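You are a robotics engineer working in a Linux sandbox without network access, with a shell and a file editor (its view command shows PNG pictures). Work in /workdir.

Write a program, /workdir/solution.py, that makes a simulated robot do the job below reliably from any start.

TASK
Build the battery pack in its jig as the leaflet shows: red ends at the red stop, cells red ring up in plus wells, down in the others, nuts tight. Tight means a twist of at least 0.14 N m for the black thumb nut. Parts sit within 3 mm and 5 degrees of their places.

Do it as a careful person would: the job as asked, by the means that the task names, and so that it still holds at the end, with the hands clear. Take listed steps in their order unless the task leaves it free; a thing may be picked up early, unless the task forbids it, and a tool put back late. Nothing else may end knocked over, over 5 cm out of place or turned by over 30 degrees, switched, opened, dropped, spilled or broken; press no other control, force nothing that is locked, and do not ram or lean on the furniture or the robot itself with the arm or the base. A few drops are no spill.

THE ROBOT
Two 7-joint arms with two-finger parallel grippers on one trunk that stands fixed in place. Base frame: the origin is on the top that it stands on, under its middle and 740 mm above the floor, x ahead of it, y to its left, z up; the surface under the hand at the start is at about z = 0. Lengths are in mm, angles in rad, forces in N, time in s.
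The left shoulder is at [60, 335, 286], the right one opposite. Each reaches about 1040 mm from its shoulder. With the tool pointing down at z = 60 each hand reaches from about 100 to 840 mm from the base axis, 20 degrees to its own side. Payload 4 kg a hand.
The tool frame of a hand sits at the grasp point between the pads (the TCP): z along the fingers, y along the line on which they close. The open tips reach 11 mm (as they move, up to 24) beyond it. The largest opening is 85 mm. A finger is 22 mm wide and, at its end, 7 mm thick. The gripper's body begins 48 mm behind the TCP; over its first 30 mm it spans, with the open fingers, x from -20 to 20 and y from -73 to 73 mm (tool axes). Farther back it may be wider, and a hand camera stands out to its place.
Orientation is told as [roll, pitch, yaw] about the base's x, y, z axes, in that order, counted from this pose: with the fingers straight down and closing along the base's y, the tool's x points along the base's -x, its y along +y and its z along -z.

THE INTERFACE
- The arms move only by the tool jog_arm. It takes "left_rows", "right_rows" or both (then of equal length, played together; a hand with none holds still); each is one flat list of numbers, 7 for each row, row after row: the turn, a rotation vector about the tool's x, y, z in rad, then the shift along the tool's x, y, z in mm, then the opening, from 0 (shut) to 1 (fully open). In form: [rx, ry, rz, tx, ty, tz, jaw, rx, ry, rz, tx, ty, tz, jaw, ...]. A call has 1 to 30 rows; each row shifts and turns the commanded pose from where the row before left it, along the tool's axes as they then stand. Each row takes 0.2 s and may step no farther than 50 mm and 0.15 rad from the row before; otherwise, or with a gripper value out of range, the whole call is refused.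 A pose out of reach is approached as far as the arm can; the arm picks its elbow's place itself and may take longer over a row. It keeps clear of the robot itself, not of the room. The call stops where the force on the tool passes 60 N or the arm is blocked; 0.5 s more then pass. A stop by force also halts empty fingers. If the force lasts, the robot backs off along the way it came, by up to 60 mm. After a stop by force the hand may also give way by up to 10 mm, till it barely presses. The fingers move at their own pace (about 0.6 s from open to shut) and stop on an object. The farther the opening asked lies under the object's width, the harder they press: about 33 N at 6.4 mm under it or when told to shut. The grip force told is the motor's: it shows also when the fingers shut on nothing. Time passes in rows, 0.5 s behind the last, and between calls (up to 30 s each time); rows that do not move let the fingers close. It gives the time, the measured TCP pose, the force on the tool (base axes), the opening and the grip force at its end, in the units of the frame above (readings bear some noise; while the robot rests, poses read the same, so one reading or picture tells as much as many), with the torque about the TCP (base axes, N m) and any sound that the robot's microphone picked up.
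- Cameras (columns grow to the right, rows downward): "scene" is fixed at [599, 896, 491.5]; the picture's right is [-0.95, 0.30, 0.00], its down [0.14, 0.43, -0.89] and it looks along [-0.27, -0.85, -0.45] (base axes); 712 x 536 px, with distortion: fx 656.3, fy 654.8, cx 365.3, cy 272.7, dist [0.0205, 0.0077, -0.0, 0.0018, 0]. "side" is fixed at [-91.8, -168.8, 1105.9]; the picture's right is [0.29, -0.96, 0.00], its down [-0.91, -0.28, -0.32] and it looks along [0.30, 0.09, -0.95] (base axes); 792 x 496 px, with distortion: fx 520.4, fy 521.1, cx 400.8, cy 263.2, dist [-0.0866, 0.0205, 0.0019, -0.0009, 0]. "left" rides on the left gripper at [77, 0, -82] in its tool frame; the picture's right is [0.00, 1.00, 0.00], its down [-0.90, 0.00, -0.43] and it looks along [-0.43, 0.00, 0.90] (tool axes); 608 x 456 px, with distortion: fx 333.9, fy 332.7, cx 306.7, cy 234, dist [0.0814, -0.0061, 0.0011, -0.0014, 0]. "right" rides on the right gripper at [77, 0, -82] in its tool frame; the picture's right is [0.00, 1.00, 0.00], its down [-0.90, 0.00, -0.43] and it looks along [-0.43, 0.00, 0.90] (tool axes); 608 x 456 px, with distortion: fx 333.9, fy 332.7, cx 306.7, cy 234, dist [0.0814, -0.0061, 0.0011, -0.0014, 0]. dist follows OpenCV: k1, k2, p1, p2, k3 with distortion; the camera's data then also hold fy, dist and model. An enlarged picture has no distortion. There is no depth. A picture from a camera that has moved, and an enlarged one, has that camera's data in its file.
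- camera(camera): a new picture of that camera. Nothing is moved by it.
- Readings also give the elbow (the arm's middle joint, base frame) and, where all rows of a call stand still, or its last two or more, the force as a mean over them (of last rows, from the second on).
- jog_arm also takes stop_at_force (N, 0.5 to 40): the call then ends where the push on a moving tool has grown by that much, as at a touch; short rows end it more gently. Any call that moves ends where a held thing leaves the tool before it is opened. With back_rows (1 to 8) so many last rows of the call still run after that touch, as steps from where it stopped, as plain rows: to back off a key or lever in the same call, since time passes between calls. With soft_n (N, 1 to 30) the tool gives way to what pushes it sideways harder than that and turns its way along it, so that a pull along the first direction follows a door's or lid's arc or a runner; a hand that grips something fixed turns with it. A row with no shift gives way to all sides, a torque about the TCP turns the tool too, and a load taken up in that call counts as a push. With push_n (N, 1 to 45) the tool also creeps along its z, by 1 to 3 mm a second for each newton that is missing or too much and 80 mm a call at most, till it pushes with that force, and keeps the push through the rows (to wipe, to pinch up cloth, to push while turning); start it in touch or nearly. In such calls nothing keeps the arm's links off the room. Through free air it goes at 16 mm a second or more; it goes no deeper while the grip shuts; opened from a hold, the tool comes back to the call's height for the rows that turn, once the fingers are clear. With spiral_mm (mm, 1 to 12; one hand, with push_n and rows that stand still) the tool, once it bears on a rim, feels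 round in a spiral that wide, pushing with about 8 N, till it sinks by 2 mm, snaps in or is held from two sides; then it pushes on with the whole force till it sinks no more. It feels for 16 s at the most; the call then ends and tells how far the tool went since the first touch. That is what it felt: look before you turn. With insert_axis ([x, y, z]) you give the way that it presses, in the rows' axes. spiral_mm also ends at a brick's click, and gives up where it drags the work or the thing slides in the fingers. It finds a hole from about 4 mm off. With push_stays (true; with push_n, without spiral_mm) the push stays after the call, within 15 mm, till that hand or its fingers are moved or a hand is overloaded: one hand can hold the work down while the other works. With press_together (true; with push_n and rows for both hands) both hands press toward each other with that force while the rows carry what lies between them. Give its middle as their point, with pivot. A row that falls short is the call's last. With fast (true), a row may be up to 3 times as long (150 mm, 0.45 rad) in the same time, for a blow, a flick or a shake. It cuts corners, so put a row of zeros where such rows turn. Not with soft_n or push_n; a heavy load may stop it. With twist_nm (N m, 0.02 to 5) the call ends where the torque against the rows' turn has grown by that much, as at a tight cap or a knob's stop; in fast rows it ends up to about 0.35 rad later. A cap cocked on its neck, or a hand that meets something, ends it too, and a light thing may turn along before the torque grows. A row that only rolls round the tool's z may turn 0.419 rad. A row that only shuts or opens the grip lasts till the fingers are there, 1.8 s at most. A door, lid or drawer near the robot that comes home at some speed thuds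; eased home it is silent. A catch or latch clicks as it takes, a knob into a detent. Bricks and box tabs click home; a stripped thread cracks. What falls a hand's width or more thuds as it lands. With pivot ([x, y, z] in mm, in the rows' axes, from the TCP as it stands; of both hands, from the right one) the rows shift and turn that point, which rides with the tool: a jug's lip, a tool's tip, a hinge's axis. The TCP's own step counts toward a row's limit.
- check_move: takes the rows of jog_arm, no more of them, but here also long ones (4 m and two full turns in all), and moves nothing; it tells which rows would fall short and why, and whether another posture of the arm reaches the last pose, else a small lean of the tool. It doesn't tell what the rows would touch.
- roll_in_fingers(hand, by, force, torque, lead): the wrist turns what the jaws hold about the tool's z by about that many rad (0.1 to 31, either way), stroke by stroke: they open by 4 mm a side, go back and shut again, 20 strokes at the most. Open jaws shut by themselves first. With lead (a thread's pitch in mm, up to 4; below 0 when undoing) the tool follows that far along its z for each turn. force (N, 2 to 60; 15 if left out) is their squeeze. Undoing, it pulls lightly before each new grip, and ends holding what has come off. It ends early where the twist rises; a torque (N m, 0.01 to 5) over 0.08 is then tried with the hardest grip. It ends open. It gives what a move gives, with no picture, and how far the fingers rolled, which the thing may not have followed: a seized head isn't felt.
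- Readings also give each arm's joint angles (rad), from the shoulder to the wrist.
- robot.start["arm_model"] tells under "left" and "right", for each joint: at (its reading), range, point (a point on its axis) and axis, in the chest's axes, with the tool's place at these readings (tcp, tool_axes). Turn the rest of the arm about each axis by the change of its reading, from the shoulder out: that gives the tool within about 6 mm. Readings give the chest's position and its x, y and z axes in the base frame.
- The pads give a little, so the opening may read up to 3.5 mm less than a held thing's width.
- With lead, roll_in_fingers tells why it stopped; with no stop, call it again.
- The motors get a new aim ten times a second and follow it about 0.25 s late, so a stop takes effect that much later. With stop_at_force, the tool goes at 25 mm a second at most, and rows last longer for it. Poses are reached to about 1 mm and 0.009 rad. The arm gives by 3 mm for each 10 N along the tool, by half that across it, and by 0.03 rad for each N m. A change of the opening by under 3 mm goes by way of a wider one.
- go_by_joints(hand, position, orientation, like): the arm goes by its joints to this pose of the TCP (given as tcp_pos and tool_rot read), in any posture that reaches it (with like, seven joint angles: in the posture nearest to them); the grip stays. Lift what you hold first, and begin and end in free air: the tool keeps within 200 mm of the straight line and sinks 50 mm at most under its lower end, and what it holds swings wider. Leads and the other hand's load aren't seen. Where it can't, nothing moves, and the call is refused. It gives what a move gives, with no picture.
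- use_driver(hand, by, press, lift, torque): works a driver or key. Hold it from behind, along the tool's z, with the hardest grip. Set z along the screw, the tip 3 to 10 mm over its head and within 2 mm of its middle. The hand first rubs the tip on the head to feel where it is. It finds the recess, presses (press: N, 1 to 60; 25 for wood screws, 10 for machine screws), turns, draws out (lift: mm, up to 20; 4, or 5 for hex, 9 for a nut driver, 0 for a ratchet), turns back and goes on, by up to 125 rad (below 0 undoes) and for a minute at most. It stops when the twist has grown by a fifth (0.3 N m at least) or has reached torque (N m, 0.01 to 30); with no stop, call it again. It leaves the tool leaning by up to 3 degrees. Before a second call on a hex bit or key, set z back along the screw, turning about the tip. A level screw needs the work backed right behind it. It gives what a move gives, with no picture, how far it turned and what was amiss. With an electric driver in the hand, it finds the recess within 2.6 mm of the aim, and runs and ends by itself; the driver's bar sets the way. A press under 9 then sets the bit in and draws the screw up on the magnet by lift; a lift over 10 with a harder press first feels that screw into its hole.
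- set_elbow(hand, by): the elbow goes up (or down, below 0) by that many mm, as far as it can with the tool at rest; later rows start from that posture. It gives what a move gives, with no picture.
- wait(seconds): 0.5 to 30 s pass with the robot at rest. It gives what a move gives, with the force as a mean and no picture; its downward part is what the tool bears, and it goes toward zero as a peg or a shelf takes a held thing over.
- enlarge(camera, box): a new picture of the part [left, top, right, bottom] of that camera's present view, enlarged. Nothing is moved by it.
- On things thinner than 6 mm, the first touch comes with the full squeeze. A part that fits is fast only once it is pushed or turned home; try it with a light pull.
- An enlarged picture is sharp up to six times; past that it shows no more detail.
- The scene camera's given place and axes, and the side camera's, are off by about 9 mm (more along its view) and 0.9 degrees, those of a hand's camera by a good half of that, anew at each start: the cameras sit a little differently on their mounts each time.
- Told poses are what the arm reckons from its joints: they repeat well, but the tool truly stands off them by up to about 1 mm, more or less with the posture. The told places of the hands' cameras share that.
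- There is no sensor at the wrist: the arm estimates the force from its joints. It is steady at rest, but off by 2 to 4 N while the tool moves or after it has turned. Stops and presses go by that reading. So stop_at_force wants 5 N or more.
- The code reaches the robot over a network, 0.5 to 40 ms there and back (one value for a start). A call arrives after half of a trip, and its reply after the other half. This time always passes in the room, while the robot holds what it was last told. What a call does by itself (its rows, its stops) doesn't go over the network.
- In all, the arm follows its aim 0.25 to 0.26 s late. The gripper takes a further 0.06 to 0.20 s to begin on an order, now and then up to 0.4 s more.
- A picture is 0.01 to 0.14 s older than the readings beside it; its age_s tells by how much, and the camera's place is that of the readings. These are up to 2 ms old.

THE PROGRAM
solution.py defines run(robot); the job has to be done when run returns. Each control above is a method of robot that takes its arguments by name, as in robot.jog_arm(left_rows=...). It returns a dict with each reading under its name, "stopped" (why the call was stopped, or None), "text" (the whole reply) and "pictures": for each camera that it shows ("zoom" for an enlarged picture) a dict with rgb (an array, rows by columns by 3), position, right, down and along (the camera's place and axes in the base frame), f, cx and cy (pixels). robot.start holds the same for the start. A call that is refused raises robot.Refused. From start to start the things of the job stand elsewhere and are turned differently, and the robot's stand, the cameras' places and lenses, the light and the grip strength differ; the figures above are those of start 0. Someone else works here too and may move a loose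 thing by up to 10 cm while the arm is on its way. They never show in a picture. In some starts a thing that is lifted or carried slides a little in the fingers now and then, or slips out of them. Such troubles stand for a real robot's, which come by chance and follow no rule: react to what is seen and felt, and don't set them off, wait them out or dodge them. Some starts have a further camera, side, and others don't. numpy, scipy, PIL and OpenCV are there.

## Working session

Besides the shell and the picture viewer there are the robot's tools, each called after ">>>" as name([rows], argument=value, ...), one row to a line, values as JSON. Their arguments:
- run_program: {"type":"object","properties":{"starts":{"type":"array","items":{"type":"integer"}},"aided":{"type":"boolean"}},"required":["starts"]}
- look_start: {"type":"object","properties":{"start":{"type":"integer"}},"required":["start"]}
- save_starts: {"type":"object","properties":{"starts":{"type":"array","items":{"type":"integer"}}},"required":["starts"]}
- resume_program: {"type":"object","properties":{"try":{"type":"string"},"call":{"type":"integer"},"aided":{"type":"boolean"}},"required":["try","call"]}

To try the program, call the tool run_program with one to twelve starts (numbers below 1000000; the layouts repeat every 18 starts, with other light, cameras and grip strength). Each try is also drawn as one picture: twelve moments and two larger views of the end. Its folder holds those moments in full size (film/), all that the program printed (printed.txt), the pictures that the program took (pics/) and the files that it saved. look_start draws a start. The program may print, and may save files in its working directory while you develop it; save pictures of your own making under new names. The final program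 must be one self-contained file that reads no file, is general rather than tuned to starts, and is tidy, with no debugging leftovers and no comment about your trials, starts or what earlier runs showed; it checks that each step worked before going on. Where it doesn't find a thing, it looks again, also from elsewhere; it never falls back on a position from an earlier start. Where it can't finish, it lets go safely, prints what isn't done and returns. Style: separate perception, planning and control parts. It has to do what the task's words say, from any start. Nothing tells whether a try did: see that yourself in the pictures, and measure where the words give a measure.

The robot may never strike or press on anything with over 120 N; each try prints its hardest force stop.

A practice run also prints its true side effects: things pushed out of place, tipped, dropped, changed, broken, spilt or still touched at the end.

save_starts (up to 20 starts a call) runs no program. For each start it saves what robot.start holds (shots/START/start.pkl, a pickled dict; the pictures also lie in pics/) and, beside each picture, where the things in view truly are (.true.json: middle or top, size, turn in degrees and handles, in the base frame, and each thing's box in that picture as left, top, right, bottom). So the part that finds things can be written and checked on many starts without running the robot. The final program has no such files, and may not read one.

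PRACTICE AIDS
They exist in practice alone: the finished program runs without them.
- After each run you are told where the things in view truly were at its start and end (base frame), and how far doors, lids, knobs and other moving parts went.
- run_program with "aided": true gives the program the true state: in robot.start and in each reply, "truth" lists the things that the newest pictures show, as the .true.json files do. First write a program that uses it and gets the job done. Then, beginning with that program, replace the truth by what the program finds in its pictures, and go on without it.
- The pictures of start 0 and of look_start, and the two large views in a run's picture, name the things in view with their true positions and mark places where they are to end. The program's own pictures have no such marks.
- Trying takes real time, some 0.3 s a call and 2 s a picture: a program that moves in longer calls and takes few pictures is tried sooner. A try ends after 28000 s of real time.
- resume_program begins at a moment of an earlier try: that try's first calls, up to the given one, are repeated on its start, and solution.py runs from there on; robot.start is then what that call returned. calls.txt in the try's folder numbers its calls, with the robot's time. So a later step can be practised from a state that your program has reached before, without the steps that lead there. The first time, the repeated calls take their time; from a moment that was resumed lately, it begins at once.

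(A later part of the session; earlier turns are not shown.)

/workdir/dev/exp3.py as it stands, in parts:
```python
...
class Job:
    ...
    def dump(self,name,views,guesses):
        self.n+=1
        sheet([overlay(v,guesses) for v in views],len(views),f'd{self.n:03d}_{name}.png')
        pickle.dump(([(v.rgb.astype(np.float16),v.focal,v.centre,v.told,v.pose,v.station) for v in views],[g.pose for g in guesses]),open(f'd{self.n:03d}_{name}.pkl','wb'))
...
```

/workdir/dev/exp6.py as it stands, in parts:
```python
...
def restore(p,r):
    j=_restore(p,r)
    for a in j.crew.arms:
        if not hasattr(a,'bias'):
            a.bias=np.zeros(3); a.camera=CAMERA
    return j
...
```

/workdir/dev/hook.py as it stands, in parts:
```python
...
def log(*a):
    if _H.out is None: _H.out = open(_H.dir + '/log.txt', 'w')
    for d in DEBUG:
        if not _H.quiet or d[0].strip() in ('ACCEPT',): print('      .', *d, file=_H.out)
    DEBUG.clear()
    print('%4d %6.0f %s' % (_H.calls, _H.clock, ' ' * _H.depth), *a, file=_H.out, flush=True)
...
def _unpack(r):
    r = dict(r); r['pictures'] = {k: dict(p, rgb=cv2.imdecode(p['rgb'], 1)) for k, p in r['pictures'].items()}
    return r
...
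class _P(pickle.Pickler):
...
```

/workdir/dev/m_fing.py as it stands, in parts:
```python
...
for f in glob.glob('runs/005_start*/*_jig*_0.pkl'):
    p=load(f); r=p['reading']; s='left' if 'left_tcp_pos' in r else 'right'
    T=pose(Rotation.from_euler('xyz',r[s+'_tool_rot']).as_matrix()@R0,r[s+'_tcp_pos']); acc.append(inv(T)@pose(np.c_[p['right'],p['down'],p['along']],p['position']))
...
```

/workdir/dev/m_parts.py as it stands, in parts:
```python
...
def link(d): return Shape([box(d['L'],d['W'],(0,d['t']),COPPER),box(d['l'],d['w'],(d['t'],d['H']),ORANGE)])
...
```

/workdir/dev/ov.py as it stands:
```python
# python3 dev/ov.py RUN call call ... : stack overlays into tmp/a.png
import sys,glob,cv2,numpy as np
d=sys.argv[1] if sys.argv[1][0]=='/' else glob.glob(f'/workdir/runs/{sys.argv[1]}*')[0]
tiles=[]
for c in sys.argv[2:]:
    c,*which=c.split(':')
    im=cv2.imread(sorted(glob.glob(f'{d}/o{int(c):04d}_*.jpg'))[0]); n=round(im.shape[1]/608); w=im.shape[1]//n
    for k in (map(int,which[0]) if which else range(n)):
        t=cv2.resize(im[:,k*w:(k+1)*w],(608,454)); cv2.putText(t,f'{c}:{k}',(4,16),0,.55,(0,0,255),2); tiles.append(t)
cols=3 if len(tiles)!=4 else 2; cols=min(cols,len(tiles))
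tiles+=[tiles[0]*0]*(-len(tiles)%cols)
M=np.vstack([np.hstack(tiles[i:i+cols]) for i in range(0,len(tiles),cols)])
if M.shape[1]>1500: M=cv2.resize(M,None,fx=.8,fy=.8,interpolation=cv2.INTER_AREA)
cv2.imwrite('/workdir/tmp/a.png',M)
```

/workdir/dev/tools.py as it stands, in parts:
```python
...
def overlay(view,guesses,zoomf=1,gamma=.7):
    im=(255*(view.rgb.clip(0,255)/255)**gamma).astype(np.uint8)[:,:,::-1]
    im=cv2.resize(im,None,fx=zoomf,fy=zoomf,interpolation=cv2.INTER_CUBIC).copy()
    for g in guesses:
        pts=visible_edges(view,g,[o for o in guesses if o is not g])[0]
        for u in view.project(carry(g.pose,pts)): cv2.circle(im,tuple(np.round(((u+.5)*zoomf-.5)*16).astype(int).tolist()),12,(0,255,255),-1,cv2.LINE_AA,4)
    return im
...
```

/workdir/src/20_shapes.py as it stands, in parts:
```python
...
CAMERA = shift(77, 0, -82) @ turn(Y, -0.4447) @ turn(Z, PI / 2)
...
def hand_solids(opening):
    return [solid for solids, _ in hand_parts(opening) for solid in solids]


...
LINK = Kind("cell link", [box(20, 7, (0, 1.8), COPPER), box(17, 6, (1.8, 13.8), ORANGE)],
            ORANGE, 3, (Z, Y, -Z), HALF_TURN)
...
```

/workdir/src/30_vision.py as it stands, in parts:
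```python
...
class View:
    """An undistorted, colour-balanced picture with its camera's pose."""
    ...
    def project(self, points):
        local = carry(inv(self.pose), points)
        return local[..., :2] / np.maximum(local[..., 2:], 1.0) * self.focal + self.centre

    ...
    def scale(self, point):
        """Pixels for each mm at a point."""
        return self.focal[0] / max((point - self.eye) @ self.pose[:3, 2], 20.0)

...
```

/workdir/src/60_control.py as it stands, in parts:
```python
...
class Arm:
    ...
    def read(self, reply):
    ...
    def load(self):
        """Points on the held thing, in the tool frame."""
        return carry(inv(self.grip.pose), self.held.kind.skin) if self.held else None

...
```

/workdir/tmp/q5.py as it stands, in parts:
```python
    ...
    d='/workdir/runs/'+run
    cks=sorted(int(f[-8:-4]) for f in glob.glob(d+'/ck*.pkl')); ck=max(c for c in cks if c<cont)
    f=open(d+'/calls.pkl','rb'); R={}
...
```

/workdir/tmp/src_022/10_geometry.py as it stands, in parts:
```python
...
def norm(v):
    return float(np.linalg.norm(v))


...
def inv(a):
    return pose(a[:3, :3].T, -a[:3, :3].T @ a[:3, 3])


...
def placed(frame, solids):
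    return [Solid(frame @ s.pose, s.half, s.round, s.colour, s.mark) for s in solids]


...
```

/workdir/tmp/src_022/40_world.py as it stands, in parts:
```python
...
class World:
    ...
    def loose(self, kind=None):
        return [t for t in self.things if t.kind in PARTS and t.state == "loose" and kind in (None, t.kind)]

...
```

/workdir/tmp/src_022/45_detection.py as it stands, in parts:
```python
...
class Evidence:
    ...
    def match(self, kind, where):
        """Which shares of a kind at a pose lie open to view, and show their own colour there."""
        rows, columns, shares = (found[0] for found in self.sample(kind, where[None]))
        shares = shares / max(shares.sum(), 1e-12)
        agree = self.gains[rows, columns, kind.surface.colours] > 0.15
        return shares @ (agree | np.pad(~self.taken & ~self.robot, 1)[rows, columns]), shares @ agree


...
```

View /workdir/tmp/a.png

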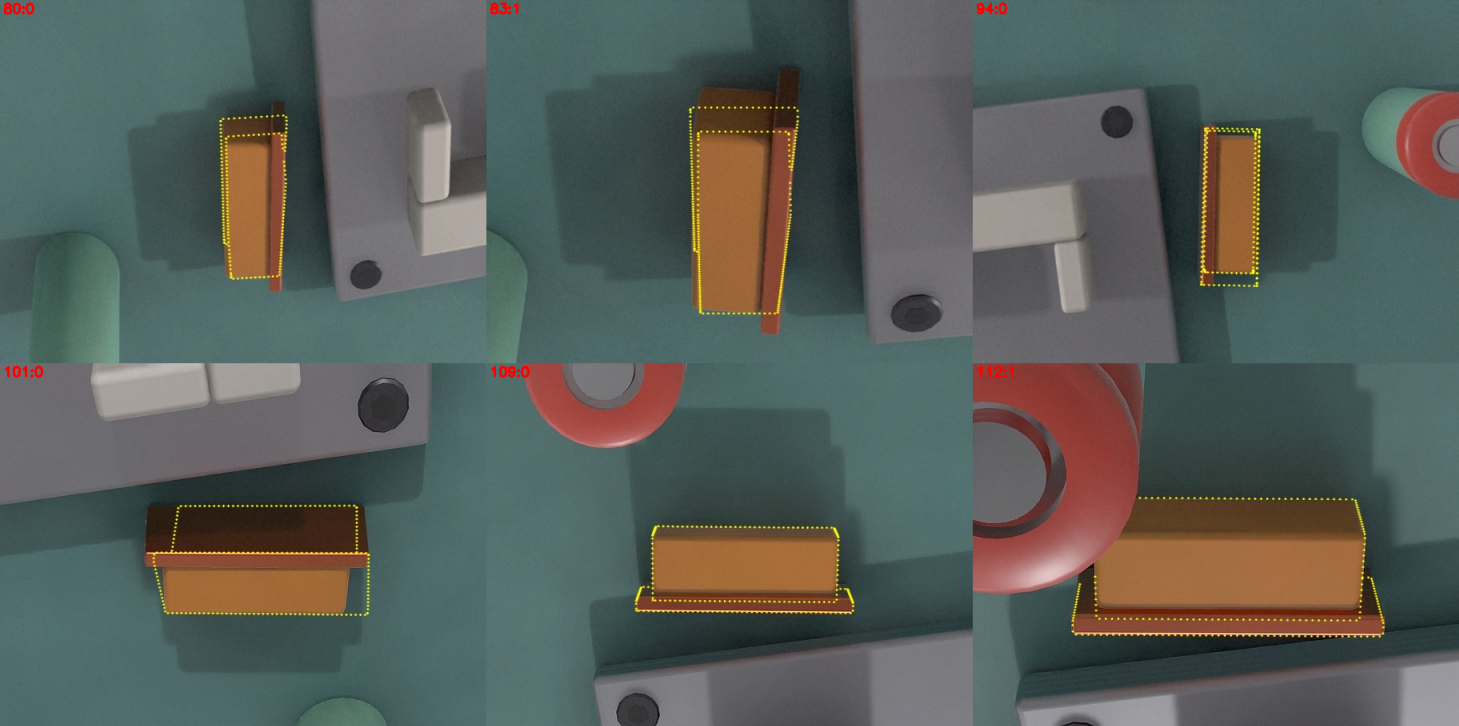

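```bash
cd /workdir && awk '($1>=465 && $1<=492) || ($1>=525 && $1<=545) || ($1>=585 && $1<=770)' runs/024_start35/log.txt | grep -v "^      \." | grep -v "check_target \|check_again \|check_grip " | cut -c1-150
```

```text
 466    680       fit sup 0.99/542 [0.4 0.  0.3 0.4 3.9 1.1] sup 0.85/268 [ 0.1 -0.5  0.8 -0.4  0.7  1. ] cam [ 0.1  1.1  1.5 -2.   0.7 -3. ]
 466    680       -> [-0.5  0.3  0.3 -2.3  0.3  0.1] 
 466    680  pick cell link@[ 228.8 -186.2    6.3]^0 left[ 229. -187.   33.]/15 op34
 471    695      fit sup 0.86/147 [ -0.1   0.6   0.   26.5 -45.1  -3.1] cam [ 0. -0. -0. -0.  0.  0.]
 471    695      -> cell link@[ 228.8 -185.9    7.1]^2
 474    699      fit sup 0.79/386 [-0.3  0.7 -0.2  0.2 -0.8  0.4] cam [-0.  -0.   0.2  0.1  0.4  0.2]
 474    699      -> cell link@[ 228.7 -185.6    6. ]^0
 479    705      shut 34.8 of 12.0
 479    705  SETBACK the fingers did not shut on the cell link | grip < grip < pick < fetch
 481    712  pick cell link@[ 210.4 -245.3    6. ]^0 left[ 210. -247.   33.]/15 op34
 486    717      fit sup 0.82/182 [ 0.2  1.6  0.1  0.1  0.8 -2.3] cam [-0.  -0.  -0.1 -0.1 -0.2  0. ]
 486    717      -> cell link@[ 210.4 -244.2    6.3]^0
 489    721      fit sup 0.81/334 [ 0.1  1.3 -0.2 -0.2  0.9 -2.3] cam [ 0.   0.   0.2  0.4 -0.1  0. ]
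 489    721      -> cell link@[ 210.3 -244.2    6. ]^0
 527    777      fit sup 0.83/185 [-0.4  1.   0.1 -0.3  0.5 -1.6] cam [ 0.  -0.  -0.1  0.  -0.2  0. ]
 527    777      -> cell link@[ 254.7 -248.3    8. ]^10
 530    781      fit sup 0.84/421 [-0.6  0.5  0.2  0.1 -0.3 -2.4] cam [-0.1  0.1 -0.1  0.   0.3 -0. ]
 530    781      -> cell link@[ 254.3 -247.9    6.4]^0
 534    787      shut 12.0 of 12.0
 537    790  SETBACK the cell link slipped from the left hand | after < rows < jog < move < pick < fetch
 538    791  find cell case,pack cover,cell frame,balance board,cell,cell link,thumb nut
 541    795  pick cell link@[ 257.2 -251.9    6.2]^0 left[ 257. -252.   31.]/0 op34
 545    800      fit sup 0.81/179 [-0.3  0.7 -0.  -0.1  0.1  1.1] cam [ 0. -0.  0.  0. -0. -0.]
 545    800      -> cell link@[ 257.3 -250.3    6.2]^0
 587    852       fit sup 0.88/65 [-0.1  0.1  0.  -1.   0.4  0.2] sup 0.80/730 [-0.1  0.   0.  -0.   0.2 -0.4] cam [ 0.4  0.7  0.7 -2.1 -0.4  2.1]
 587    852       -> [ 0.3 -0.1 -0.3 -7.  -5.9 10.9] 
 587    852  look_at cell link@[ 300.4 -183.7   -2.7]^91
 591    858      fit sup 0.75/114 [-0.  -0.  -0.   1.9  1.7 -0.1] cam [ 0.  0.  0. -0.  0. -0.]
 591    858      -> cell link@[ 297.1 -193.7    6.2]^0
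 591    858  SETBACK no hand can take the cell link | fetch
 592    860  pick cell link@[ 297.1 -193.7    6.2]^0 left[ 297. -194.   31.]/0 op34
 596    869      fit sup 0.81/140 [  0.1  -0.4   0.  -26.6  -8.1   0.2] cam [-0.  0. -0.  0.  0. -0.]
 596    869      -> cell link@[ 298.1 -188.7   10.4]^14
 599    873      fit sup 0.61/292 [-0.3  0.7  0.  -0.3  0.8  0.3] cam [-0.1  0.2  0.   0.4  0.1 -0. ]
 599    873      -> cell link@[ 297.9 -187.8    6.2]^0
 603    879      shut 14.0 of 12.0
 608    883      fit sup 0.70/105 [   1.9   -5.7    5.  -328.7 -101.    -9.6] cam [-0.  0. -0.  0.  0.  0.]
 608    883  set_down left[162. -23.  28.]/20 op26
 614    891     ! jog_arm stopped in row 5 (left hand): the force on the tool changed by as much as was asked; the commanded pose now lies on the row'
 621    897  pick cell link@[160.9 -21.3  20.4]^23 left[158. -19.  48.]/8 op34
 625    900      fit sup 0.76/143 [ -0.   -0.2  -0.  -27.6   5.6 -15.1] cam [ 0.  0.  0.  0. -0.  0.]
 625    900      -> cell link@[156.5 -13.6  10.1]^10
 628    904      fit sup 0.74/274 [ 0.4 -1.   0.4  3.  16.2  1.8] cam [ 0.2 -0.3 -0.3 -0.7 -0.4 -0.2]
 628    904      -> cell link@[156.  -13.1  10.2]^10
 633    911      shut 34.8 of 12.0
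 633    911  SETBACK the fingers did not shut on the cell link | grip < grip < pick < fetch
 635    918  pick cell link@[156.  -13.1  10.2]^10 left[155. -10.  37.]/5 op34
 639    921      fit sup 0.52/132 [   2.1    2.    -0.    -0.    -0.  -128.3] cam [-0. -0.  0. -0.  0.  0.]
 639    921      -> cell link@[151.3 -18.2   7.8]^92
 639    921  SETBACK the cell link lies otherwise than it seemed | renewed < pick < fetch
 641    930  pick cell link@[151.3 -18.2   7.8]^92 left[157. -13.  29.]/32 op62
 645    934      fit sup 0.71/160 [-0.1 -0.2 -0.1 -9.7 22.6 -0.7] cam [ 0.  0.  0. -0.  0. -0.]
 645    934      -> cell link@[153.8 -16.7   6.2]^0
 645    934  SETBACK the cell link lies otherwise than it seemed | renewed < pick < fetch
 645    934  pick cell link@[153.8 -16.7   6.2]^0 right[154. -17.  31.]/0 op34
 651    949      fit sup 0.71/160 [ 0.  -0.   0.  -0.7 -0.2 -0. ] cam [-0.  0. -0. -0. -0. -0.]
 651    949      -> cell link@[152.1 -15.6   7.4]^180
 651    949  SETBACK the cell link lies otherwise than it seemed | renewed < pick < fetch
 651    949  pick cell link@[152.1 -15.6   7.4]^180 right[163. -10.  25.]/45 op62
 655    958      fit sup 0.76/104 [-0.  -0.  -0.  -0.7 -0.   0.5] cam [ 0.  0.  0. -0.  0. -0.]
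 655    958      -> cell link@[153.9 -15.7   7.1]^86
 655    958  SETBACK the cell link lies otherwise than it seemed | renewed < pick < fetch
 658    968  pick cell link@[153.9 -15.7   7.1]^86 right[155. -15.  24.]/4 op62
 663    978      fit sup 0.65/152 [-0.1  0.  -0.2 10.6  0.8 -3.8] cam [ 0.  -0.   0.1 -0.   0.1  0. ]
 663    978      -> cell link@[153.4 -15.8   7.1]^90
 666    982      fit sup 0.77/307 [-0.4 -0.2  0.2  0.2 -0.6  1.7] cam [-0.   0.  -0.1  0.1 -0.   0.1]
 666    982      -> cell link@[153.4 -15.9   7.2]^90
 670    987      shut 40.0 of 40.0
 675    991      fit sup 0.96/160 [ -0.2   0.   -1.  -32.1  73.7   4.4] cam [ 0. -0.  0. -0. -0. -0.]
 675    991  set_down right[159.   1.  25.]/5 op54
 681   1004     ! jog_arm stopped in row 11 (right hand): the force on the tool changed by as much as was asked; the commanded pose now lies on the ro
 688   1010  pick cell link@[161.2   0.2   7. ]^90 left[161.   0.  24.]/0 op62
 694   1024      fit sup 0.72/138 [  0.    0.   -0.1   3.8 -20.3  -6.3] cam [-0. -0.  0.  0.  0.  0.]
 694   1024      -> cell link@[159.1   0.6   9.6]^77
 697   1028      fit sup 0.70/285 [ 1.  -1.3  0.   0.  -0.1 -0.9] cam [-0.2 -0.   0.  -0.   0.3  0.2]
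 697   1028      -> cell link@[160.4  -0.1   7. ]^90
 701   1034      shut 40.0 of 40.0
 706   1039      fit sup 0.96/162 [-0.3  0.  -1.6  4.6  1.3 -1.4] cam [ 0.  0.  0.  0. -0. -0.]
 706   1039  set_down left[160. -20.  26.]/0 op54
 719   1056  pick cell link@[161.  -21.    7.1]^90 right[164. -15.  26.]/30 op62
 725   1069      fit sup 0.95/198 [0.4 0.7 0.2 0.1 0.  0.2] cam [-0.  -0.  -0.2  0.3 -0.2 -0. ]
 725   1069      -> cell link@[160.2 -20.5   7.2]^90
 728   1073      fit sup 0.89/397 [-0.  -0.1  0.2  0.2 -0.2 -0.5] cam [ 0.1  0.1 -0.1  0.3 -0.2  0.1]
 728   1073      -> cell link@[160.  -20.9   7.2]^90
 732   1079      shut 40.0 of 40.0
 737   1084      fit sup 0.75/148 [ -0.2  -0.2   0.1 -25.5   6.1  -2.5] cam [ 0. -0. -0.  0.  0.  0.]
 737   1084  set_down right[372. 166.  23.]/49 op54
 744   1098     ! jog_arm stopped in row 11 (right hand): the force on the tool changed by as much as was asked; the commanded pose now lies on the ro
 751   1104  pick cell link@[379.4 178.5   6.1]^0 right[379. 178.  31.]/0 op34
 757   1112      fit sup 0.89/196 [-0.8  0.5  0.1  0.  -0.   2.1] cam [ 0.  -0.  -0.1 -0.  -0.1 -0. ]
 757   1112      -> cell link@[378.8 178.8   6.3]^0
 760   1116      fit sup 0.86/388 [-0.7  0.5  0.   0.9 -0.5 -2.5] cam [ 0.1 -0.1 -0.  -0.4 -0.   0.3]
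 760   1116      -> cell link@[378.6 179.    6.2]^0
 764   1121      shut 12.0 of 12.0
 769   1126      fit sup 0.85/92 [  1.5  -0.6   0.8 -18.1 -26.1  -0.1] cam [-0. -0. -0. -0.  0.  0.]
 769   1126  insert right[ 360. -261.  114.]/2 op20 link 3
 770   1129   post_observer right[ 360. -261.  114.]/2 op20 link 3
```

```bash
cd /workdir && cat dev/calls.py; python3 dev/calls.py 024_start35 475 481; python3 dev/calls.py 024_start35 629 635; python3 dev/calls.py 024_start33 84 90;  python3 dev/calls.py 024_start31 776 782
```

```text
# python3 dev/calls.py RUN first last
import pickle,numpy as np,sys,glob
f=open(glob.glob(f'/workdir/runs/{sys.argv[1]}*')[0]+'/calls.pkl','rb'); a,b=map(int,sys.argv[2:4])
while True:
    try: n,name,k,r=pickle.load(f)
    except EOFError: break
    if n>b: break
    if n>=a and name!='enlarge':
        if isinstance(r,str): print(n,name,'REFUSED',r[:200]); continue
        s=k.get('hand') or ('left' if 'left_rows' in k else 'right' if 'right_rows' in k else None)
        kk={x:(np.round(np.reshape(y,(-1,7)),2).tolist()[:1]+[len(y)//7] if 'rows' in x else y) for x,y in k.items() if x not in('like','orientation','position')}
        print(n,'%.1f'%r['clock'],name,*[f'{x}={y}' for x,y in kk.items()])
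        for s in [s] if s else []: print('       ',r[s+'_tcp_pos'],r[s+'_tool_rot'],'F',r[s+'_force'],'w',r[s+'_gripper_width'],r[s+'_gripper_force'],(r['stopped'] or '')[:70])
475 700.4 jog_arm left_rows=[[0.0, 0.0, 0.0, 0.0, 0.0, 0.0, 0.4], 1]
        [231.1, -186.3, 89.3] [0.009, -0.286, 2.048] F [0.9, -1.1, 0.4] w 34.5 0.1 
476 701.1 jog_arm left_rows=[[0.01, 0.02, -0.0, 8.68, 1.73, 31.46, 0.4], 1]
        [228.4, -187.6, 56.9] [0.002, -0.267, 2.051] F [0.2, -0.2, 1.1] w 34.5 0.0 
477 703.0 jog_arm left_rows=[[0.0, 0.0, 0.0, 0.85, -0.15, 3.35, 0.4], 7] stop_at_force=10
        [228.6, -186.4, 31.9] [-0.003, -0.26, 2.051] F [1.1, -0.4, -0.3] w 34.5 0.1 
478 704.2 jog_arm left_rows=[[0.0, 0.0, 0.0, 0.0, 0.0, 0.0, 0.0], 1]
        [228.6, -186.3, 31.8] [-0.003, -0.26, 2.051] F [1.0, -0.3, -0.9] w 0.0 18.5 
479 705.3 jog_arm left_rows=[[0.0, 0.0, 0.0, 0.0, 0.0, 0.0, 0.4], 1]
        [228.5, -186.3, 31.7] [-0.003, -0.26, 2.051] F [1.1, -0.4, -1.1] w 34.8 0.1 
480 711.1 jog_arm left_rows=[[0.0, 0.0, 0.0, -3.81, -0.0, -14.31, 0.4], 9] stop_at_force=25
        [228.6, -185.5, 165.4] [-0.003, -0.26, 2.051] F [-1.9, 0.0, -0.8] w 34.8 0.0 
481 712.5 jog_arm left_rows=[[0.0, 0.0, 0.0, 0.0, 0.0, 0.0, 1.0], 1]
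        [228.6, -185.6, 165.3] [-0.003, -0.26, 2.051] F [-1.7, 0.2, -0.5] w 85.2 0.0 
629 906.0 jog_arm left_rows=[[0.0, 0.0, 0.0, 0.0, 0.0, 0.0, 0.4], 1]
        [158.9, -15.8, 93.4] [0.021, -0.34, 2.051] F [1.2, -1.1, -0.7] w 34.5 0.1 
630 906.8 jog_arm left_rows=[[0.01, -0.01, -0.01, 9.5, 0.41, 29.93, 0.4], 1]
        [157.1, -15.1, 61.9] [0.01, -0.352, 2.061] F [1.0, 0.3, 0.9] w 34.5 0.1 
631 908.5 jog_arm left_rows=[[0.0, 0.0, -0.0, 1.44, -0.04, 3.71, 0.4], 6] stop_at_force=10
        [157.2, -15.9, 38.4] [0.003, -0.344, 2.07] F [-0.3, -1.2, -0.7] w 34.5 0.1 
632 909.6 jog_arm left_rows=[[0.0, 0.0, 0.0, 0.0, 0.0, 0.0, 0.0], 1]
        [157.7, -16.3, 39.7] [0.003, -0.342, 2.07] F [0.2, -1.3, 1.3] w 0.0 13.4 
633 910.8 jog_arm left_rows=[[0.0, 0.0, 0.0, 0.0, 0.0, 0.0, 0.4], 1]
        [157.2, -16.2, 38.5] [0.003, -0.342, 2.07] F [0.0, -1.5, -1.3] w 34.8 0.1 
634 916.3 jog_arm left_rows=[[0.0, 0.0, 0.0, -4.72, -0.0, -13.27, 0.4], 9] stop_at_force=25
        [157.9, -15.8, 166.0] [0.005, -0.34, 2.07] F [-0.3, 0.7, -1.5] w 34.8 0.0 
635 917.9 jog_arm left_rows=[[0.0, 0.0, 0.0, 0.0, 0.0, 0.0, 1.0], 1]
        [157.9, -15.7, 165.6] [0.005, -0.342, 2.07] F [-0.4, 0.5, -1.0] w 85.2 0.2 
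84 179.5 jog_arm left_rows=[[0.0, 0.0, 0.0, 0.0, 0.0, 0.0, 0.4], 1]
        [419.5, 179.5, 95.8] [0.011, -0.416, 1.435] F [2.8, -1.4, 2.1] w 34.4 0.1 
85 180.2 jog_arm left_rows=[[0.01, 0.01, -0.0, 12.11, 0.05, 27.92, 0.4], 1]
        [418.8, 179.6, 65.2] [0.0, -0.412, 1.44] F [2.5, -1.4, 3.7] w 34.4 0.1 
86 181.9 jog_arm left_rows=[[0.0, 0.0, -0.0, 1.56, -0.06, 3.65, 0.4], 6] stop_at_force=10
        [420.0, 179.8, 41.6] [-0.002, -0.412, 1.438] F [-0.2, -0.9, -0.6] w 34.4 0.1 
87 183.1 jog_arm left_rows=[[0.0, 0.0, 0.0, 0.0, 0.0, 0.0, 0.0], 1]
        [419.9, 179.8, 41.5] [-0.002, -0.41, 1.438] F [-0.2, -0.5, -1.2] w 0.0 23.8 
88 184.2 jog_arm left_rows=[[0.0, 0.0, 0.0, 0.0, 0.0, 0.0, 0.4], 1]
        [419.9, 179.8, 41.5] [-0.002, -0.412, 1.438] F [-0.1, -0.5, -1.2] w 34.8 0.1 
89 189.7 jog_arm left_rows=[[0.0, 0.0, 0.0, -5.5, 0.0, -12.58, 0.4], 9] stop_at_force=25
        [419.1, 179.5, 165.5] [-0.002, -0.41, 1.438] F [-0.1, 0.0, -1.6] w 34.8 0.1 
90 190.8 jog_arm left_rows=[[0.0, 0.0, 0.0, 0.0, 0.0, 0.0, 1.0], 1]
        [419.2, 179.5, 165.2] [0.0, -0.41, 1.438] F [0.0, -0.7, -2.9] w 85.1 0.1 
776 1194.5 jog_arm left_rows=[[0.0, 0.0, 0.0, 0.0, 0.0, 0.0, 0.49], 1]
        [185.1, 444.2, 90.1] [-0.017, -0.525, -2.258] F [-1.3, -0.1, -0.1] w 42.3 0.1 
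777 1195.2 jog_arm left_rows=[[-0.0, 0.0, 0.03, 15.83, -1.25, 26.68, 0.49], 1]
        [183.9, 446.3, 59.4] [0.005, -0.531, -2.288] F [0.0, -0.9, -0.5] w 42.3 0.0 
778 1197.1 jog_arm left_rows=[[0.0, 0.0, 0.0, 1.7, 0.07, 3.03, 0.49], 7] stop_at_force=10
        [184.9, 445.5, 35.0] [-0.003, -0.524, -2.285] F [-0.2, 2.6, -0.5] w 42.3 0.1 
779 1198.3 jog_arm left_rows=[[0.0, 0.0, 0.0, 0.0, 0.0, 0.0, 0.0], 1]
        [184.9, 445.5, 34.9] [-0.003, -0.524, -2.293] F [1.2, 1.8, 1.2] w 0.0 31.0 
780 1199.4 jog_arm left_rows=[[0.0, 0.0, 0.0, 0.0, 0.0, 0.0, 0.5], 1]
        [184.9, 445.5, 34.8] [-0.003, -0.524, -2.293] F [0.8, 2.4, 1.2] w 42.3 0.0 
781 1205.1 jog_arm left_rows=[[0.0, 0.0, 0.0, -7.23, 0.0, -12.51, 0.5], 9] stop_at_force=25
        [184.7, 445.0, 164.4] [-0.003, -0.522, -2.293] F [-0.1, -0.8, -1.7] w 42.3 0.0 
782 1206.2 jog_arm left_rows=[[0.0, 0.0, 0.0, 0.0, 0.0, 0.0, 1.0], 1]
        [184.5, 444.7, 164.8] [-0.003, -0.522, -2.293] F [-1.9, -2.3, -0.8] w 85.2 0.1 
```

```bash
cd /workdir && python3 dev/ov.py 024_start35 471 474:1 596 599:1 608 625 639 645 651 && awk '($1>=765 && $1<=800)' runs/024_start31/log.txt | cut -c1-150
```

```text
 768   1185  pick thumb nut@[178.7 439.   11.4]^0 left[184. 445.  35.]/30 op42
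 769   1189   check_target left thumb nut@[178.7 439.   11.4]^0
 772   1190      fit sup 0.88/94 [ -0.1   0.1   0.1   8.8  17.7 -39.7] cam [ 0. -0. -0.  0. -0.  0.]
 772   1190      -> thumb nut@[178.1 439.3  11.5]^1
 773   1192   check_again left thumb nut@[178.1 439.3  11.5]^1 
 775   1193      fit sup 0.83/197 [  0.4   0.4   0.3  -0.3   0.3 -24.2] cam [-0.1 -0.  -0.1  0.1  0.  -0.1]
 775   1193      -> thumb nut@[178.5 439.4  11.7]^0
 780   1199      shut 42.3 of 20.0
 780   1199  SETBACK the fingers did not shut on the thumb nut | grip < grip < pick < fetch
 782   1206  pick thumb nut@[178.5 439.4  11.7]^0 left[186. 442.  35.]/30 op42
 783   1210   check_target left thumb nut@[178.5 439.4  11.7]^0
 786   1211      fit sup 0.05/5 [-0.2  0.6 -0.   0.  -0.  -0. ] cam [ 0. -0.  0. -0.  0.  0.]
 786   1211      -> thumb nut@[179.2 440.8  11.4]^0
 786   1211  SETBACK the thumb nut is not where it was | check_target < pick < fetch
 786   1211  find cell case,pack cover,cell frame,balance board,cell,cell link,thumb nut
 793   1215  pick thumb nut@[246.3 378.3  11.3]^0 left[247. 379.  34.]/15 op42
 794   1221   check_target left thumb nut@[246.3 378.3  11.3]^0
 797   1222      fit sup 0.69/72 [ -0.2  -0.    0.1  -2.5  16.3 -37.1] cam [ 0.  0. -0.  0. -0.  0.]
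 797   1222      -> thumb nut@[248.2 378.8  13.6]^0
 798   1224   check_again left thumb nut@[248.2 378.8  13.6]^0 
 800   1225      fit sup 0.74/170 [  0.2   0.    0.1  -0.1   0.2 -12.7] cam [-0.1  0.1  0.   0.1  0.1 -0.1]
 800   1225      -> thumb nut@[247.6 378.2  11.4]^0
```

View /workdir/tmp/a.png

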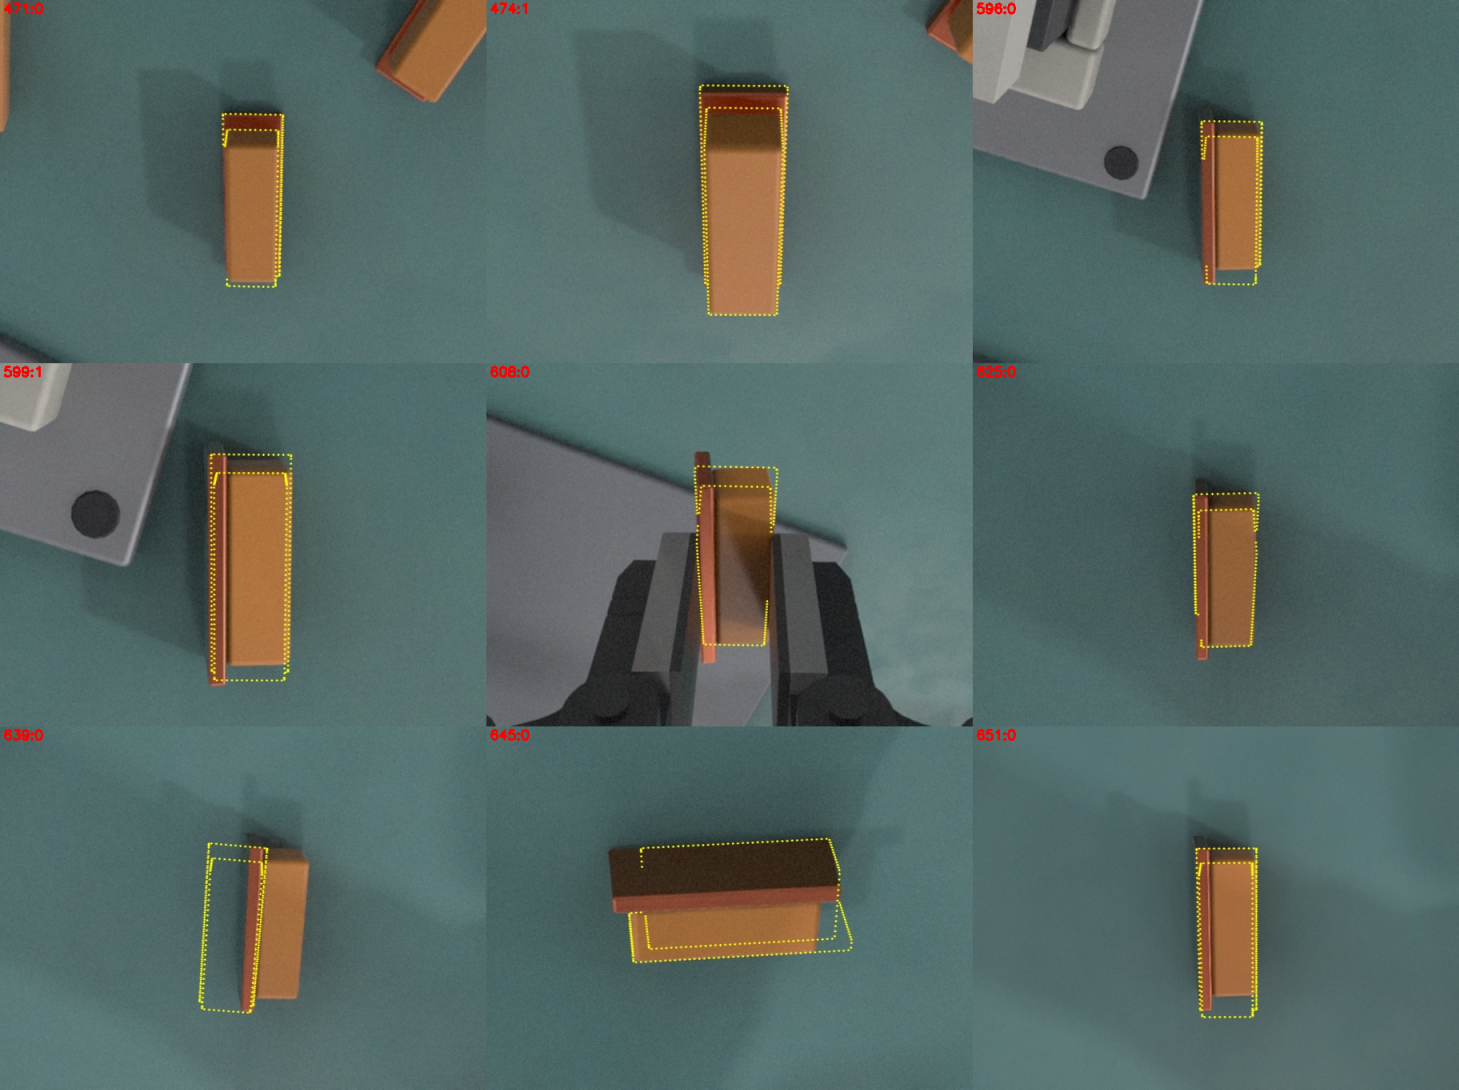

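```bash
cd /workdir && cat dev/rp.py; sed -n 1,289p src/10_geometry.py | sed -n '/^class Solid/,/^class Chain/p'
```

```text
# helpers: exec(open('dev/rp.py').read()); F=fits(run,ck,last) -> list of (call, guesses, views, before, cams, span)
import sys
LIB=1
exec(open('/workdir/dev/replay.py').read())
def fits(d,ck,last,quiet=True):
    d=glob.glob(f'/workdir/runs/{d}*')[0] if not d.startswith('/') else d
    job=opened(d,ck,last); F=[]; inner=_G['fit']
    if quiet: _H.out=open('/dev/null','w')
    def fit(gs,vs,span):
        rec=(_H.calls,[copy.copy(g) for g in gs],[copy.copy(v) for v in vs],span); r=inner(gs,vs,span); F.append(rec); return r
    _G['fit']=fit
    if ck:
        def once(): del job.scout.survey
        job.scout.survey=once
    try: job.run()
    except Done: pass
    _G['fit']=inner; _H.out=sys.stdout
    return job,F
def again(rec,span=None,times=1,mod=None,pick=None):
    n,gs,vs,sp=rec; gs=[copy.copy(g) for g in gs]; vs=[copy.copy(v) for v in (vs if pick is None else [vs[i] for i in pick])]
    if mod: mod(gs,vs)
    for _ in range(times): cov=_fit(gs,vs,span or sp)
    return gs,vs,cov
class Solid:
    """A box or a cylinder along its z. Marks are paint or holes: seen, never bumped."""
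    pose: np.ndarray
    half: tuple
    round: bool
    colour: int
    mark: bool = False

    def corners(self, swell=0.0):
        outline = [ray_of(k * PI / 7)[:2] for k in range(14)] if self.round else [(1, 1), (1, -1), (-1, 1), (-1, -1)]
        return carry(self.pose, np.array([(*xy, z) for xy in outline for z in (1, -1)]) * np.add(self.half, swell))


def box(xs, ys, zs, colour=OTHER, mark=False):
    spans = np.array([(-s, s) if np.isscalar(s) else s for s in (xs, ys, zs)], float)
    return Solid(shift(spans.mean(1)), np.abs(spans[:, 1] - spans[:, 0]) / 2, False, colour, mark)


def rod(start, end, radius, colour=OTHER, mark=False):
    start, end = np.array(start, float), np.array(end, float)
    frame = pose(swing(Z, unit(end - start)), (start + end) / 2)
    return Solid(frame, (radius, radius, norm(end - start) / 2), True, colour, mark)


def peg(x, y, zs, radius, colour=OTHER, mark=False):
    return rod((x, y, zs[0]), (x, y, zs[1]), radius, colour, mark)


def spot(centre, normal, radius, colour):
    centre = np.array(centre, float)
    return rod(centre, centre + 0.02 * np.array(normal), radius, colour, True)


def patch(xs, ys, z, colour):
    return box(xs, ys, (z - 0.02, z + 0.02), colour, True)


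def placed(frame, solids):
    return [Solid(frame @ s.pose, s.half, s.round, s.colour, s.mark) for s in solids]


@dataclass
class Surface:
    """Small patches that tile what shows of a shape."""
    points: np.ndarray
    normals: np.ndarray
    areas: np.ndarray
    colours: np.ndarray


class Shape:
    """A union of solids, with ray casts, distances and sample points."""

    def __init__(self, solids):
        self.solids = list(solids)
        poses = np.array([s.pose for s in self.solids]).reshape(-1, 4, 4)
        self.axes, self.centres = poses[:, :3, :3], poses[:, :3, 3]
        self.half = np.array([s.half for s in self.solids], float).reshape(-1, 3)
        self.round = np.array([s.round for s in self.solids], bool)
        self.colours = np.array([s.colour for s in self.solids], int)
        self.reach = np.linalg.norm(self.half, axis=1)
        self.bulk = [s for s in self.solids if not s.mark]

    def local(self, points, chosen):
        return (points[None] - self.centres[chosen, None]) @ self.axes[chosen]

    def cast(self, eye, rays, swell=0.0):
        """Range to, and index of, the first solid along each unit ray (inf and -1 for none)."""
        offsets = self.centres - eye
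        along = offsets @ rays.T
        near = (offsets ** 2).sum(1)[:, None] - along ** 2 < (self.reach[:, None] + 2 * swell) ** 2
        solid, ray = np.nonzero(near)
        start = np.einsum("kj,kji->ki", -offsets, self.axes)[solid]
        way = np.einsum("nj,nji->ni", rays[ray], self.axes[solid])
        way[np.abs(way) < 1e-9] = 1e-9
        half = self.half[solid] + swell
        first, last = (-np.sign(way) * half - start) / way, (np.sign(way) * half - start) / way
        enter, leave = first.max(1), last.min(1)
        tube = self.round[solid]
        a = (way[tube, :2] ** 2).sum(1)
        b = (way[tube, :2] * start[tube, :2]).sum(1)
        square = b * b - a * ((start[tube, :2] ** 2).sum(1) - half[tube, 0] ** 2)
        root = np.sqrt(np.maximum(square, 0))
        enter[tube] = np.where(square > 0, np.maximum(enter[tube], (-b - root) / a), np.inf)
        leave[tube] = np.minimum(leave[tube], (-b + root) / a)
        hit = np.nonzero((enter < leave) & (enter > 0))[0]
        hit = hit[np.argsort(-enter[hit])]
        ranges, index = np.full(len(rays), np.inf), np.full(len(rays), -1)
        ranges[ray[hit]], index[ray[hit]] = enter[hit], solid[hit]
        return ranges, index

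    def distance(self, points, within=60.0):
        """Signed distance of each point to the shape, cut off at within."""
        low, high = points.min(0), points.max(0)
        outside = np.maximum(np.maximum(low - self.centres, self.centres - high), 0)
        chosen = np.linalg.norm(outside, axis=1) < self.reach + within
        if not chosen.any():
            return np.full(len(points), within)
        local = self.local(points, chosen)
        over = np.abs(local) - self.half[chosen, None]
        tube = self.round[chosen]
        over[tube, :, 0] = np.hypot(local[tube, :, 0], local[tube, :, 1]) - self.half[chosen][tube, :1]
        over[tube, :, 1] = -1e3
        gaps = np.sqrt((np.maximum(over, 0) ** 2).sum(2)) + np.minimum(over.max(2), 0)
        return np.minimum(gaps.min(0), within)

    def skin(self, spacing):
        """Points spread over the surface."""
        found = []
        for s in self.bulk:
            ticks = [np.linspace(-h, h, int(math.ceil(2 * h / spacing)) + 1) for h in s.half]
            grid = np.array(list(itertools.product(*ticks)))
            grid = grid[(np.abs(grid) > np.array(s.half) - 1e-6).any(1)]
            if s.round:
                scale = np.abs(grid[:, :2]).max(1) / np.maximum(np.hypot(grid[:, 0], grid[:, 1]), 1e-9)
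                grid[:, :2] *= scale[:, None]
            found.append(carry(s.pose, grid))
        return np.vstack(found)

    def surface(self, spacing):
        def middles(half):
            count = math.ceil(2 * half / spacing)
            return (np.arange(count) * 2 + 1 - count) * half / count, 2 * half / count

        rows = []
        for s in self.solids:
            ticks, steps = zip(*(middles(h) for h in s.half))
            patches = []
            for axis, side in itertools.product((2,) if s.round else range(3), (1, -1)):
                face = [(side * s.half[i],) if i == axis else ticks[i] for i in range(3)]
                patches += [(point, side * np.eye(3)[axis], math.prod(steps) / steps[axis])
                            for point in itertools.product(*face) if not s.round or norm(point[:2]) < s.half[0]]
            if s.round:
                count = max(6, round(2 * PI * s.half[0] / spacing))
                for k, z in itertools.product(range(count), ticks[2]):
                    out = ray_of(2 * PI * k / count)
                    patches.append((out * s.half[0] + z * Z, out, 2 * PI * s.half[0] / count * steps[2]))
            rows += [np.r_[carry(s.pose, point), s.pose[:3, :3] @ out, area, s.colour]
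                     for point, out, area in patches if area > 0.3]
        rows = np.array(rows)
        rows = rows[self.distance(rows[:, :3] + 0.2 * rows[:, 3:6]) > 0.195]
        return Surface(rows[:, :3], rows[:, 3:6], rows[:, 6], rows[:, 7].astype(int))

    def edges(self, eye, spacing):
        """Points on all edges and on the cylinders' outlines as seen from eye, with tangents."""
        points, tangents = [], []

        def line(solid, a, b):
            count = max(2, round(norm(b - a) / spacing))
            points.append(carry(solid.pose, a + np.outer((np.arange(count) + 0.5) / count, b - a)))
            tangents.append(np.tile(solid.pose[:3, :3] @ unit(b - a), (count, 1)))

        for s in self.solids:
            half = np.array(s.half)
            thin = half < 0.05
            if s.round:
                count = max(12, round(2 * PI * half[0] / spacing))
                angles = np.arange(count) * 2 * PI / count
                ring = np.c_[np.cos(angles), np.sin(angles), np.zeros(count)]
                for end in (1,) if thin[2] else (1, -1):
                    points.append(carry(s.pose, ring * half[0] + end * half[2] * Z))
                    tangents.append(np.cross(Z, ring) @ s.pose[:3, :3].T)
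                seen = carry(inv(s.pose), eye)
                if not thin[2] and norm(seen[:2]) > half[0]:
                    for side in (1, -1):
                        rim = half[0] * ray_of(math.atan2(seen[1], seen[0])
                                               + side * math.acos(half[0] / norm(seen[:2])))
                        line(s, rim - half[2] * Z, rim + half[2] * Z)
                continue
            for axis in np.nonzero(~thin)[0]:
                signs = [(0,) if i == axis else (1,) if thin[i] else (1, -1) for i in range(3)]
                for corner in itertools.product(*signs):
                    run = np.eye(3)[axis] * half[axis]
                    line(s, half * corner - run, half * corner + run)
        return np.vstack(points), np.vstack(tangents)
```

```bash
cd /workdir && cat dev/replay.py && cat > dev/links.py <<'P'
# dumps (prior, view, world) of every check_target / check_grip on a link into tmp/links
import sys,glob,re,os
LIB=1
exec(open('/workdir/dev/replay.py').read())
os.makedirs('/workdir/tmp/links',exist_ok=True)
for d in sorted(sum((glob.glob(f'/workdir/runs/{r}_*') for r in sys.argv[1:]),[])):
    lines=open(d+'/log.txt',errors='replace').read().split('\n'); want={}
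    for i,l in enumerate(lines):
        m=re.match(r' *(\d+) +\d+ +check_target (\w+) cell link@\[(.*?)\]',l)
        if m:
            for l2 in lines[i+1:]:
                m2=re.match(r' *(\d+) +\d+ +fit ',l2)
                if m2: want[int(m2[1])]=(m[2],np.array(m[3].split(),float)); break
    f=open(d+'/calls.pkl','rb'); cks=sorted(glob.glob(d+'/ck*.pkl')); last=None
    while True:
        try: n,name,k,r=pickle.load(f)
        except EOFError: break
        if name!='enlarge' and not isinstance(r,str) and 'left_tcp_pos' in r: last=r
        if n in want and name=='enlarge':
            ck=[c for c in cks if int(c[-8:-4])<=n][-1]
            try: job=restore(ck,None)
            except Exception as e: print(d,n,'ERR',e); continue
            side,p=want[n]; arm=next(a for a in job.crew.arms if a.side==side)
            ls=job.world.loose(LINK)
            if not ls: continue
            t=min(ls,key=lambda t:norm(t.middle-p))
            if norm(t.middle-p)>3: continue
            v=View(_unpack(r)['pictures']['zoom'],np.median(arm.tones,axis=0),arm.mount,(side,n))
            v.robot=placed(v.told@inv(CAMERA),hand_solids(85.2)); v.rgb=v.rgb.astype(np.float16)
            _P(open(f'/workdir/tmp/links/{d.split("/")[-1].replace("start","")}_{n:04d}.pkl','wb')).dump((t,v,job.world))
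P
python3 dev/links.py 016 017 018 021 022 024 2>&1 | tail -5; ls tmp/links | wc -l; du -sh tmp/links
```

```text
# offline replay of a recorded run from a checkpoint: python3 dev/replay.py RUNDIR CK [LASTCALL]
import glob,sys,os
for f in sorted(glob.glob('/workdir/src/*.py'))+['/workdir/dev/hook.py']: exec(compile(open(f).read(),f,'exec'))
class Done(BaseException): pass
class Tape(Proxy):
    class Refused(Exception): pass
    def __init__(s,d,at,last=10**9):
        s.f=open(d+'/calls.pkl','rb'); s.last=last
        while True:
            n,name,k,r=pickle.load(s.f)
            if not isinstance(r,str): s.start=r
            if n>=at: break
        s.start=_unpack(s.start); _H.calls=at
    def __getattr__(s,name):
        def call(**k):
            try: n,nm,kk,r=pickle.load(s.f)
            except EOFError: raise Done
            if nm!=name or n>s.last: log('TAPE ENDS',n,nm,'asked',name); raise Done
            _H.calls=n
            if isinstance(r,str): raise s.Refused(r)
            _note(name,k,r); return _unpack(r)
        return call
def opened(d,at,last=10**9):
    os.makedirs('/workdir/tmp/rp',exist_ok=True); _H.dir='/workdir/tmp/rp'; _H.out=sys.stdout; _H.listed=at>0
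    t=Tape(d,at,last); job=restore(f'{d}/ck{at:04d}.pkl',t) if at else Job(t); _H.job=job
    return job
if 'LIB' not in globals():
    job=opened(sys.argv[1],*map(int,sys.argv[2:4]))
    if int(sys.argv[2]):
        def once(): del job.scout.survey
        job.scout.survey=once
    try: job.run()
    except Done: log('done')
/workdir/runs/024_start35 655 ERR 'NoneType' object has no attribute 'Refused'
/workdir/runs/024_start35 663 ERR 'NoneType' object has no attribute 'Refused'
/workdir/runs/024_start35 694 ERR 'NoneType' object has no attribute 'Refused'
/workdir/runs/024_start35 725 ERR 'NoneType' object has no attribute 'Refused'
/workdir/runs/024_start35 757 ERR 'NoneType' object has no attribute 'Refused'
0
4.0K	tmp/links
```

```bash
cd /workdir && sed -i 's/restore(ck,None)/restore(ck,Tape)/' dev/links.py && python3 dev/links.py 016 017 018 021 022 024 2>&1 | tail -5; ls tmp/links | wc -l; du -sh tmp/links
cat > tmp/l1.py <<'P'
import sys
LIB=1
exec(open('/workdir/dev/replay.py').read())
def load(f):
    t,v,w=restore(f,Tape); v.rgb=v.rgb.astype(np.float32); return t,v,w
def crop(v,t,guesses=(),text=''):
    im=overlay(v,list(guesses)); im=np.asarray(im); c=v.project(t.middle); r=int(32*v.scale(t.middle))
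    im=cv2.getRectSubPix(im,(2*r,2*r),tuple(map(float,c*im.shape[1]/v.size[0]))); im=cv2.resize(im,(150,150),interpolation=cv2.INTER_AREA)
    for k,s in enumerate(text.split('\n')): cv2.putText(im,s,(2,11+k*133),0,.38,(255,255,255),1)
    return im
def grid(tiles,cols,path='/workdir/tmp/a.png'):
    tiles=tiles+[tiles[0]*0]*(-len(tiles)%cols); cv2.imwrite(path,np.vstack([np.hstack(tiles[i:i+cols]) for i in range(0,len(tiles),cols)])[...,::-1])
FILES=sorted(glob.glob('/workdir/tmp/links/*'))
P
grep -n "def overlay" -A22 dev/tools.py
```

```text
74
121M	tmp/links
4:def overlay(view,guesses,zoomf=1,gamma=.7):
5-    im=(255*(view.rgb.clip(0,255)/255)**gamma).astype(np.uint8)[:,:,::-1]
6-    im=cv2.resize(im,None,fx=zoomf,fy=zoomf,interpolation=cv2.INTER_CUBIC).copy()
7-    for g in guesses:
8-        pts=visible_edges(view,g,[o for o in guesses if o is not g])[0]
9-        for u in view.project(carry(g.pose,pts)): cv2.circle(im,tuple(np.round(((u+.5)*zoomf-.5)*16).astype(int).tolist()),12,(0,255,255),-1,cv2.LINE_AA,4)
10-    return im
11-def sheet(ims,cols,out,scale=1):
12-    h=max(i.shape[0] for i in ims); w=max(i.shape[1] for i in ims); rows=-(-len(ims)//cols)
13-    M=np.zeros((h*rows,w*cols,3),np.uint8)
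14-    for k,i in enumerate(ims): M[k//cols*h:k//cols*h+i.shape[0],k%cols*w:k%cols*w+i.shape[1]]=i
15-    cv2.imwrite(out,cv2.resize(M,None,fx=scale,fy=scale,interpolation=cv2.INTER_AREA))
16-def fit_dims(make,dims,free,groups,rounds=(2,1,.5,.3,.3),wobble=(.3,.001),verbose=True,mounts=None):
17-    """groups: list of [pose, spread, views]; fits dims + poses + station wobble (+ mounts by view.key)"""
18-    from scipy.optimize import least_squares
19-    dims=dict(dims); stations=list(dict.fromkeys(v.station for g in groups for v in g[2]))
20-    keys=list(mounts) if mounts else []
21-    base={id(v):v.pose.copy() for g in groups for v in g[2]}; p0=[g[0].copy() for g in groups]
22-    x=np.r_[[dims[k] for k in free],np.zeros(6*(len(groups)+len(stations)+len(keys)))]; nf=len(free); x0=x.copy()
23-    SC=np.array([1,1,1,.005,.005,.005])
24-    def setx(x):
25-        d=dict(dims); d.update(zip(free,x[:nf])); sh=make(d); t=x[nf:].reshape(-1,6)*SC
26-        for i,g in enumerate(groups):
```

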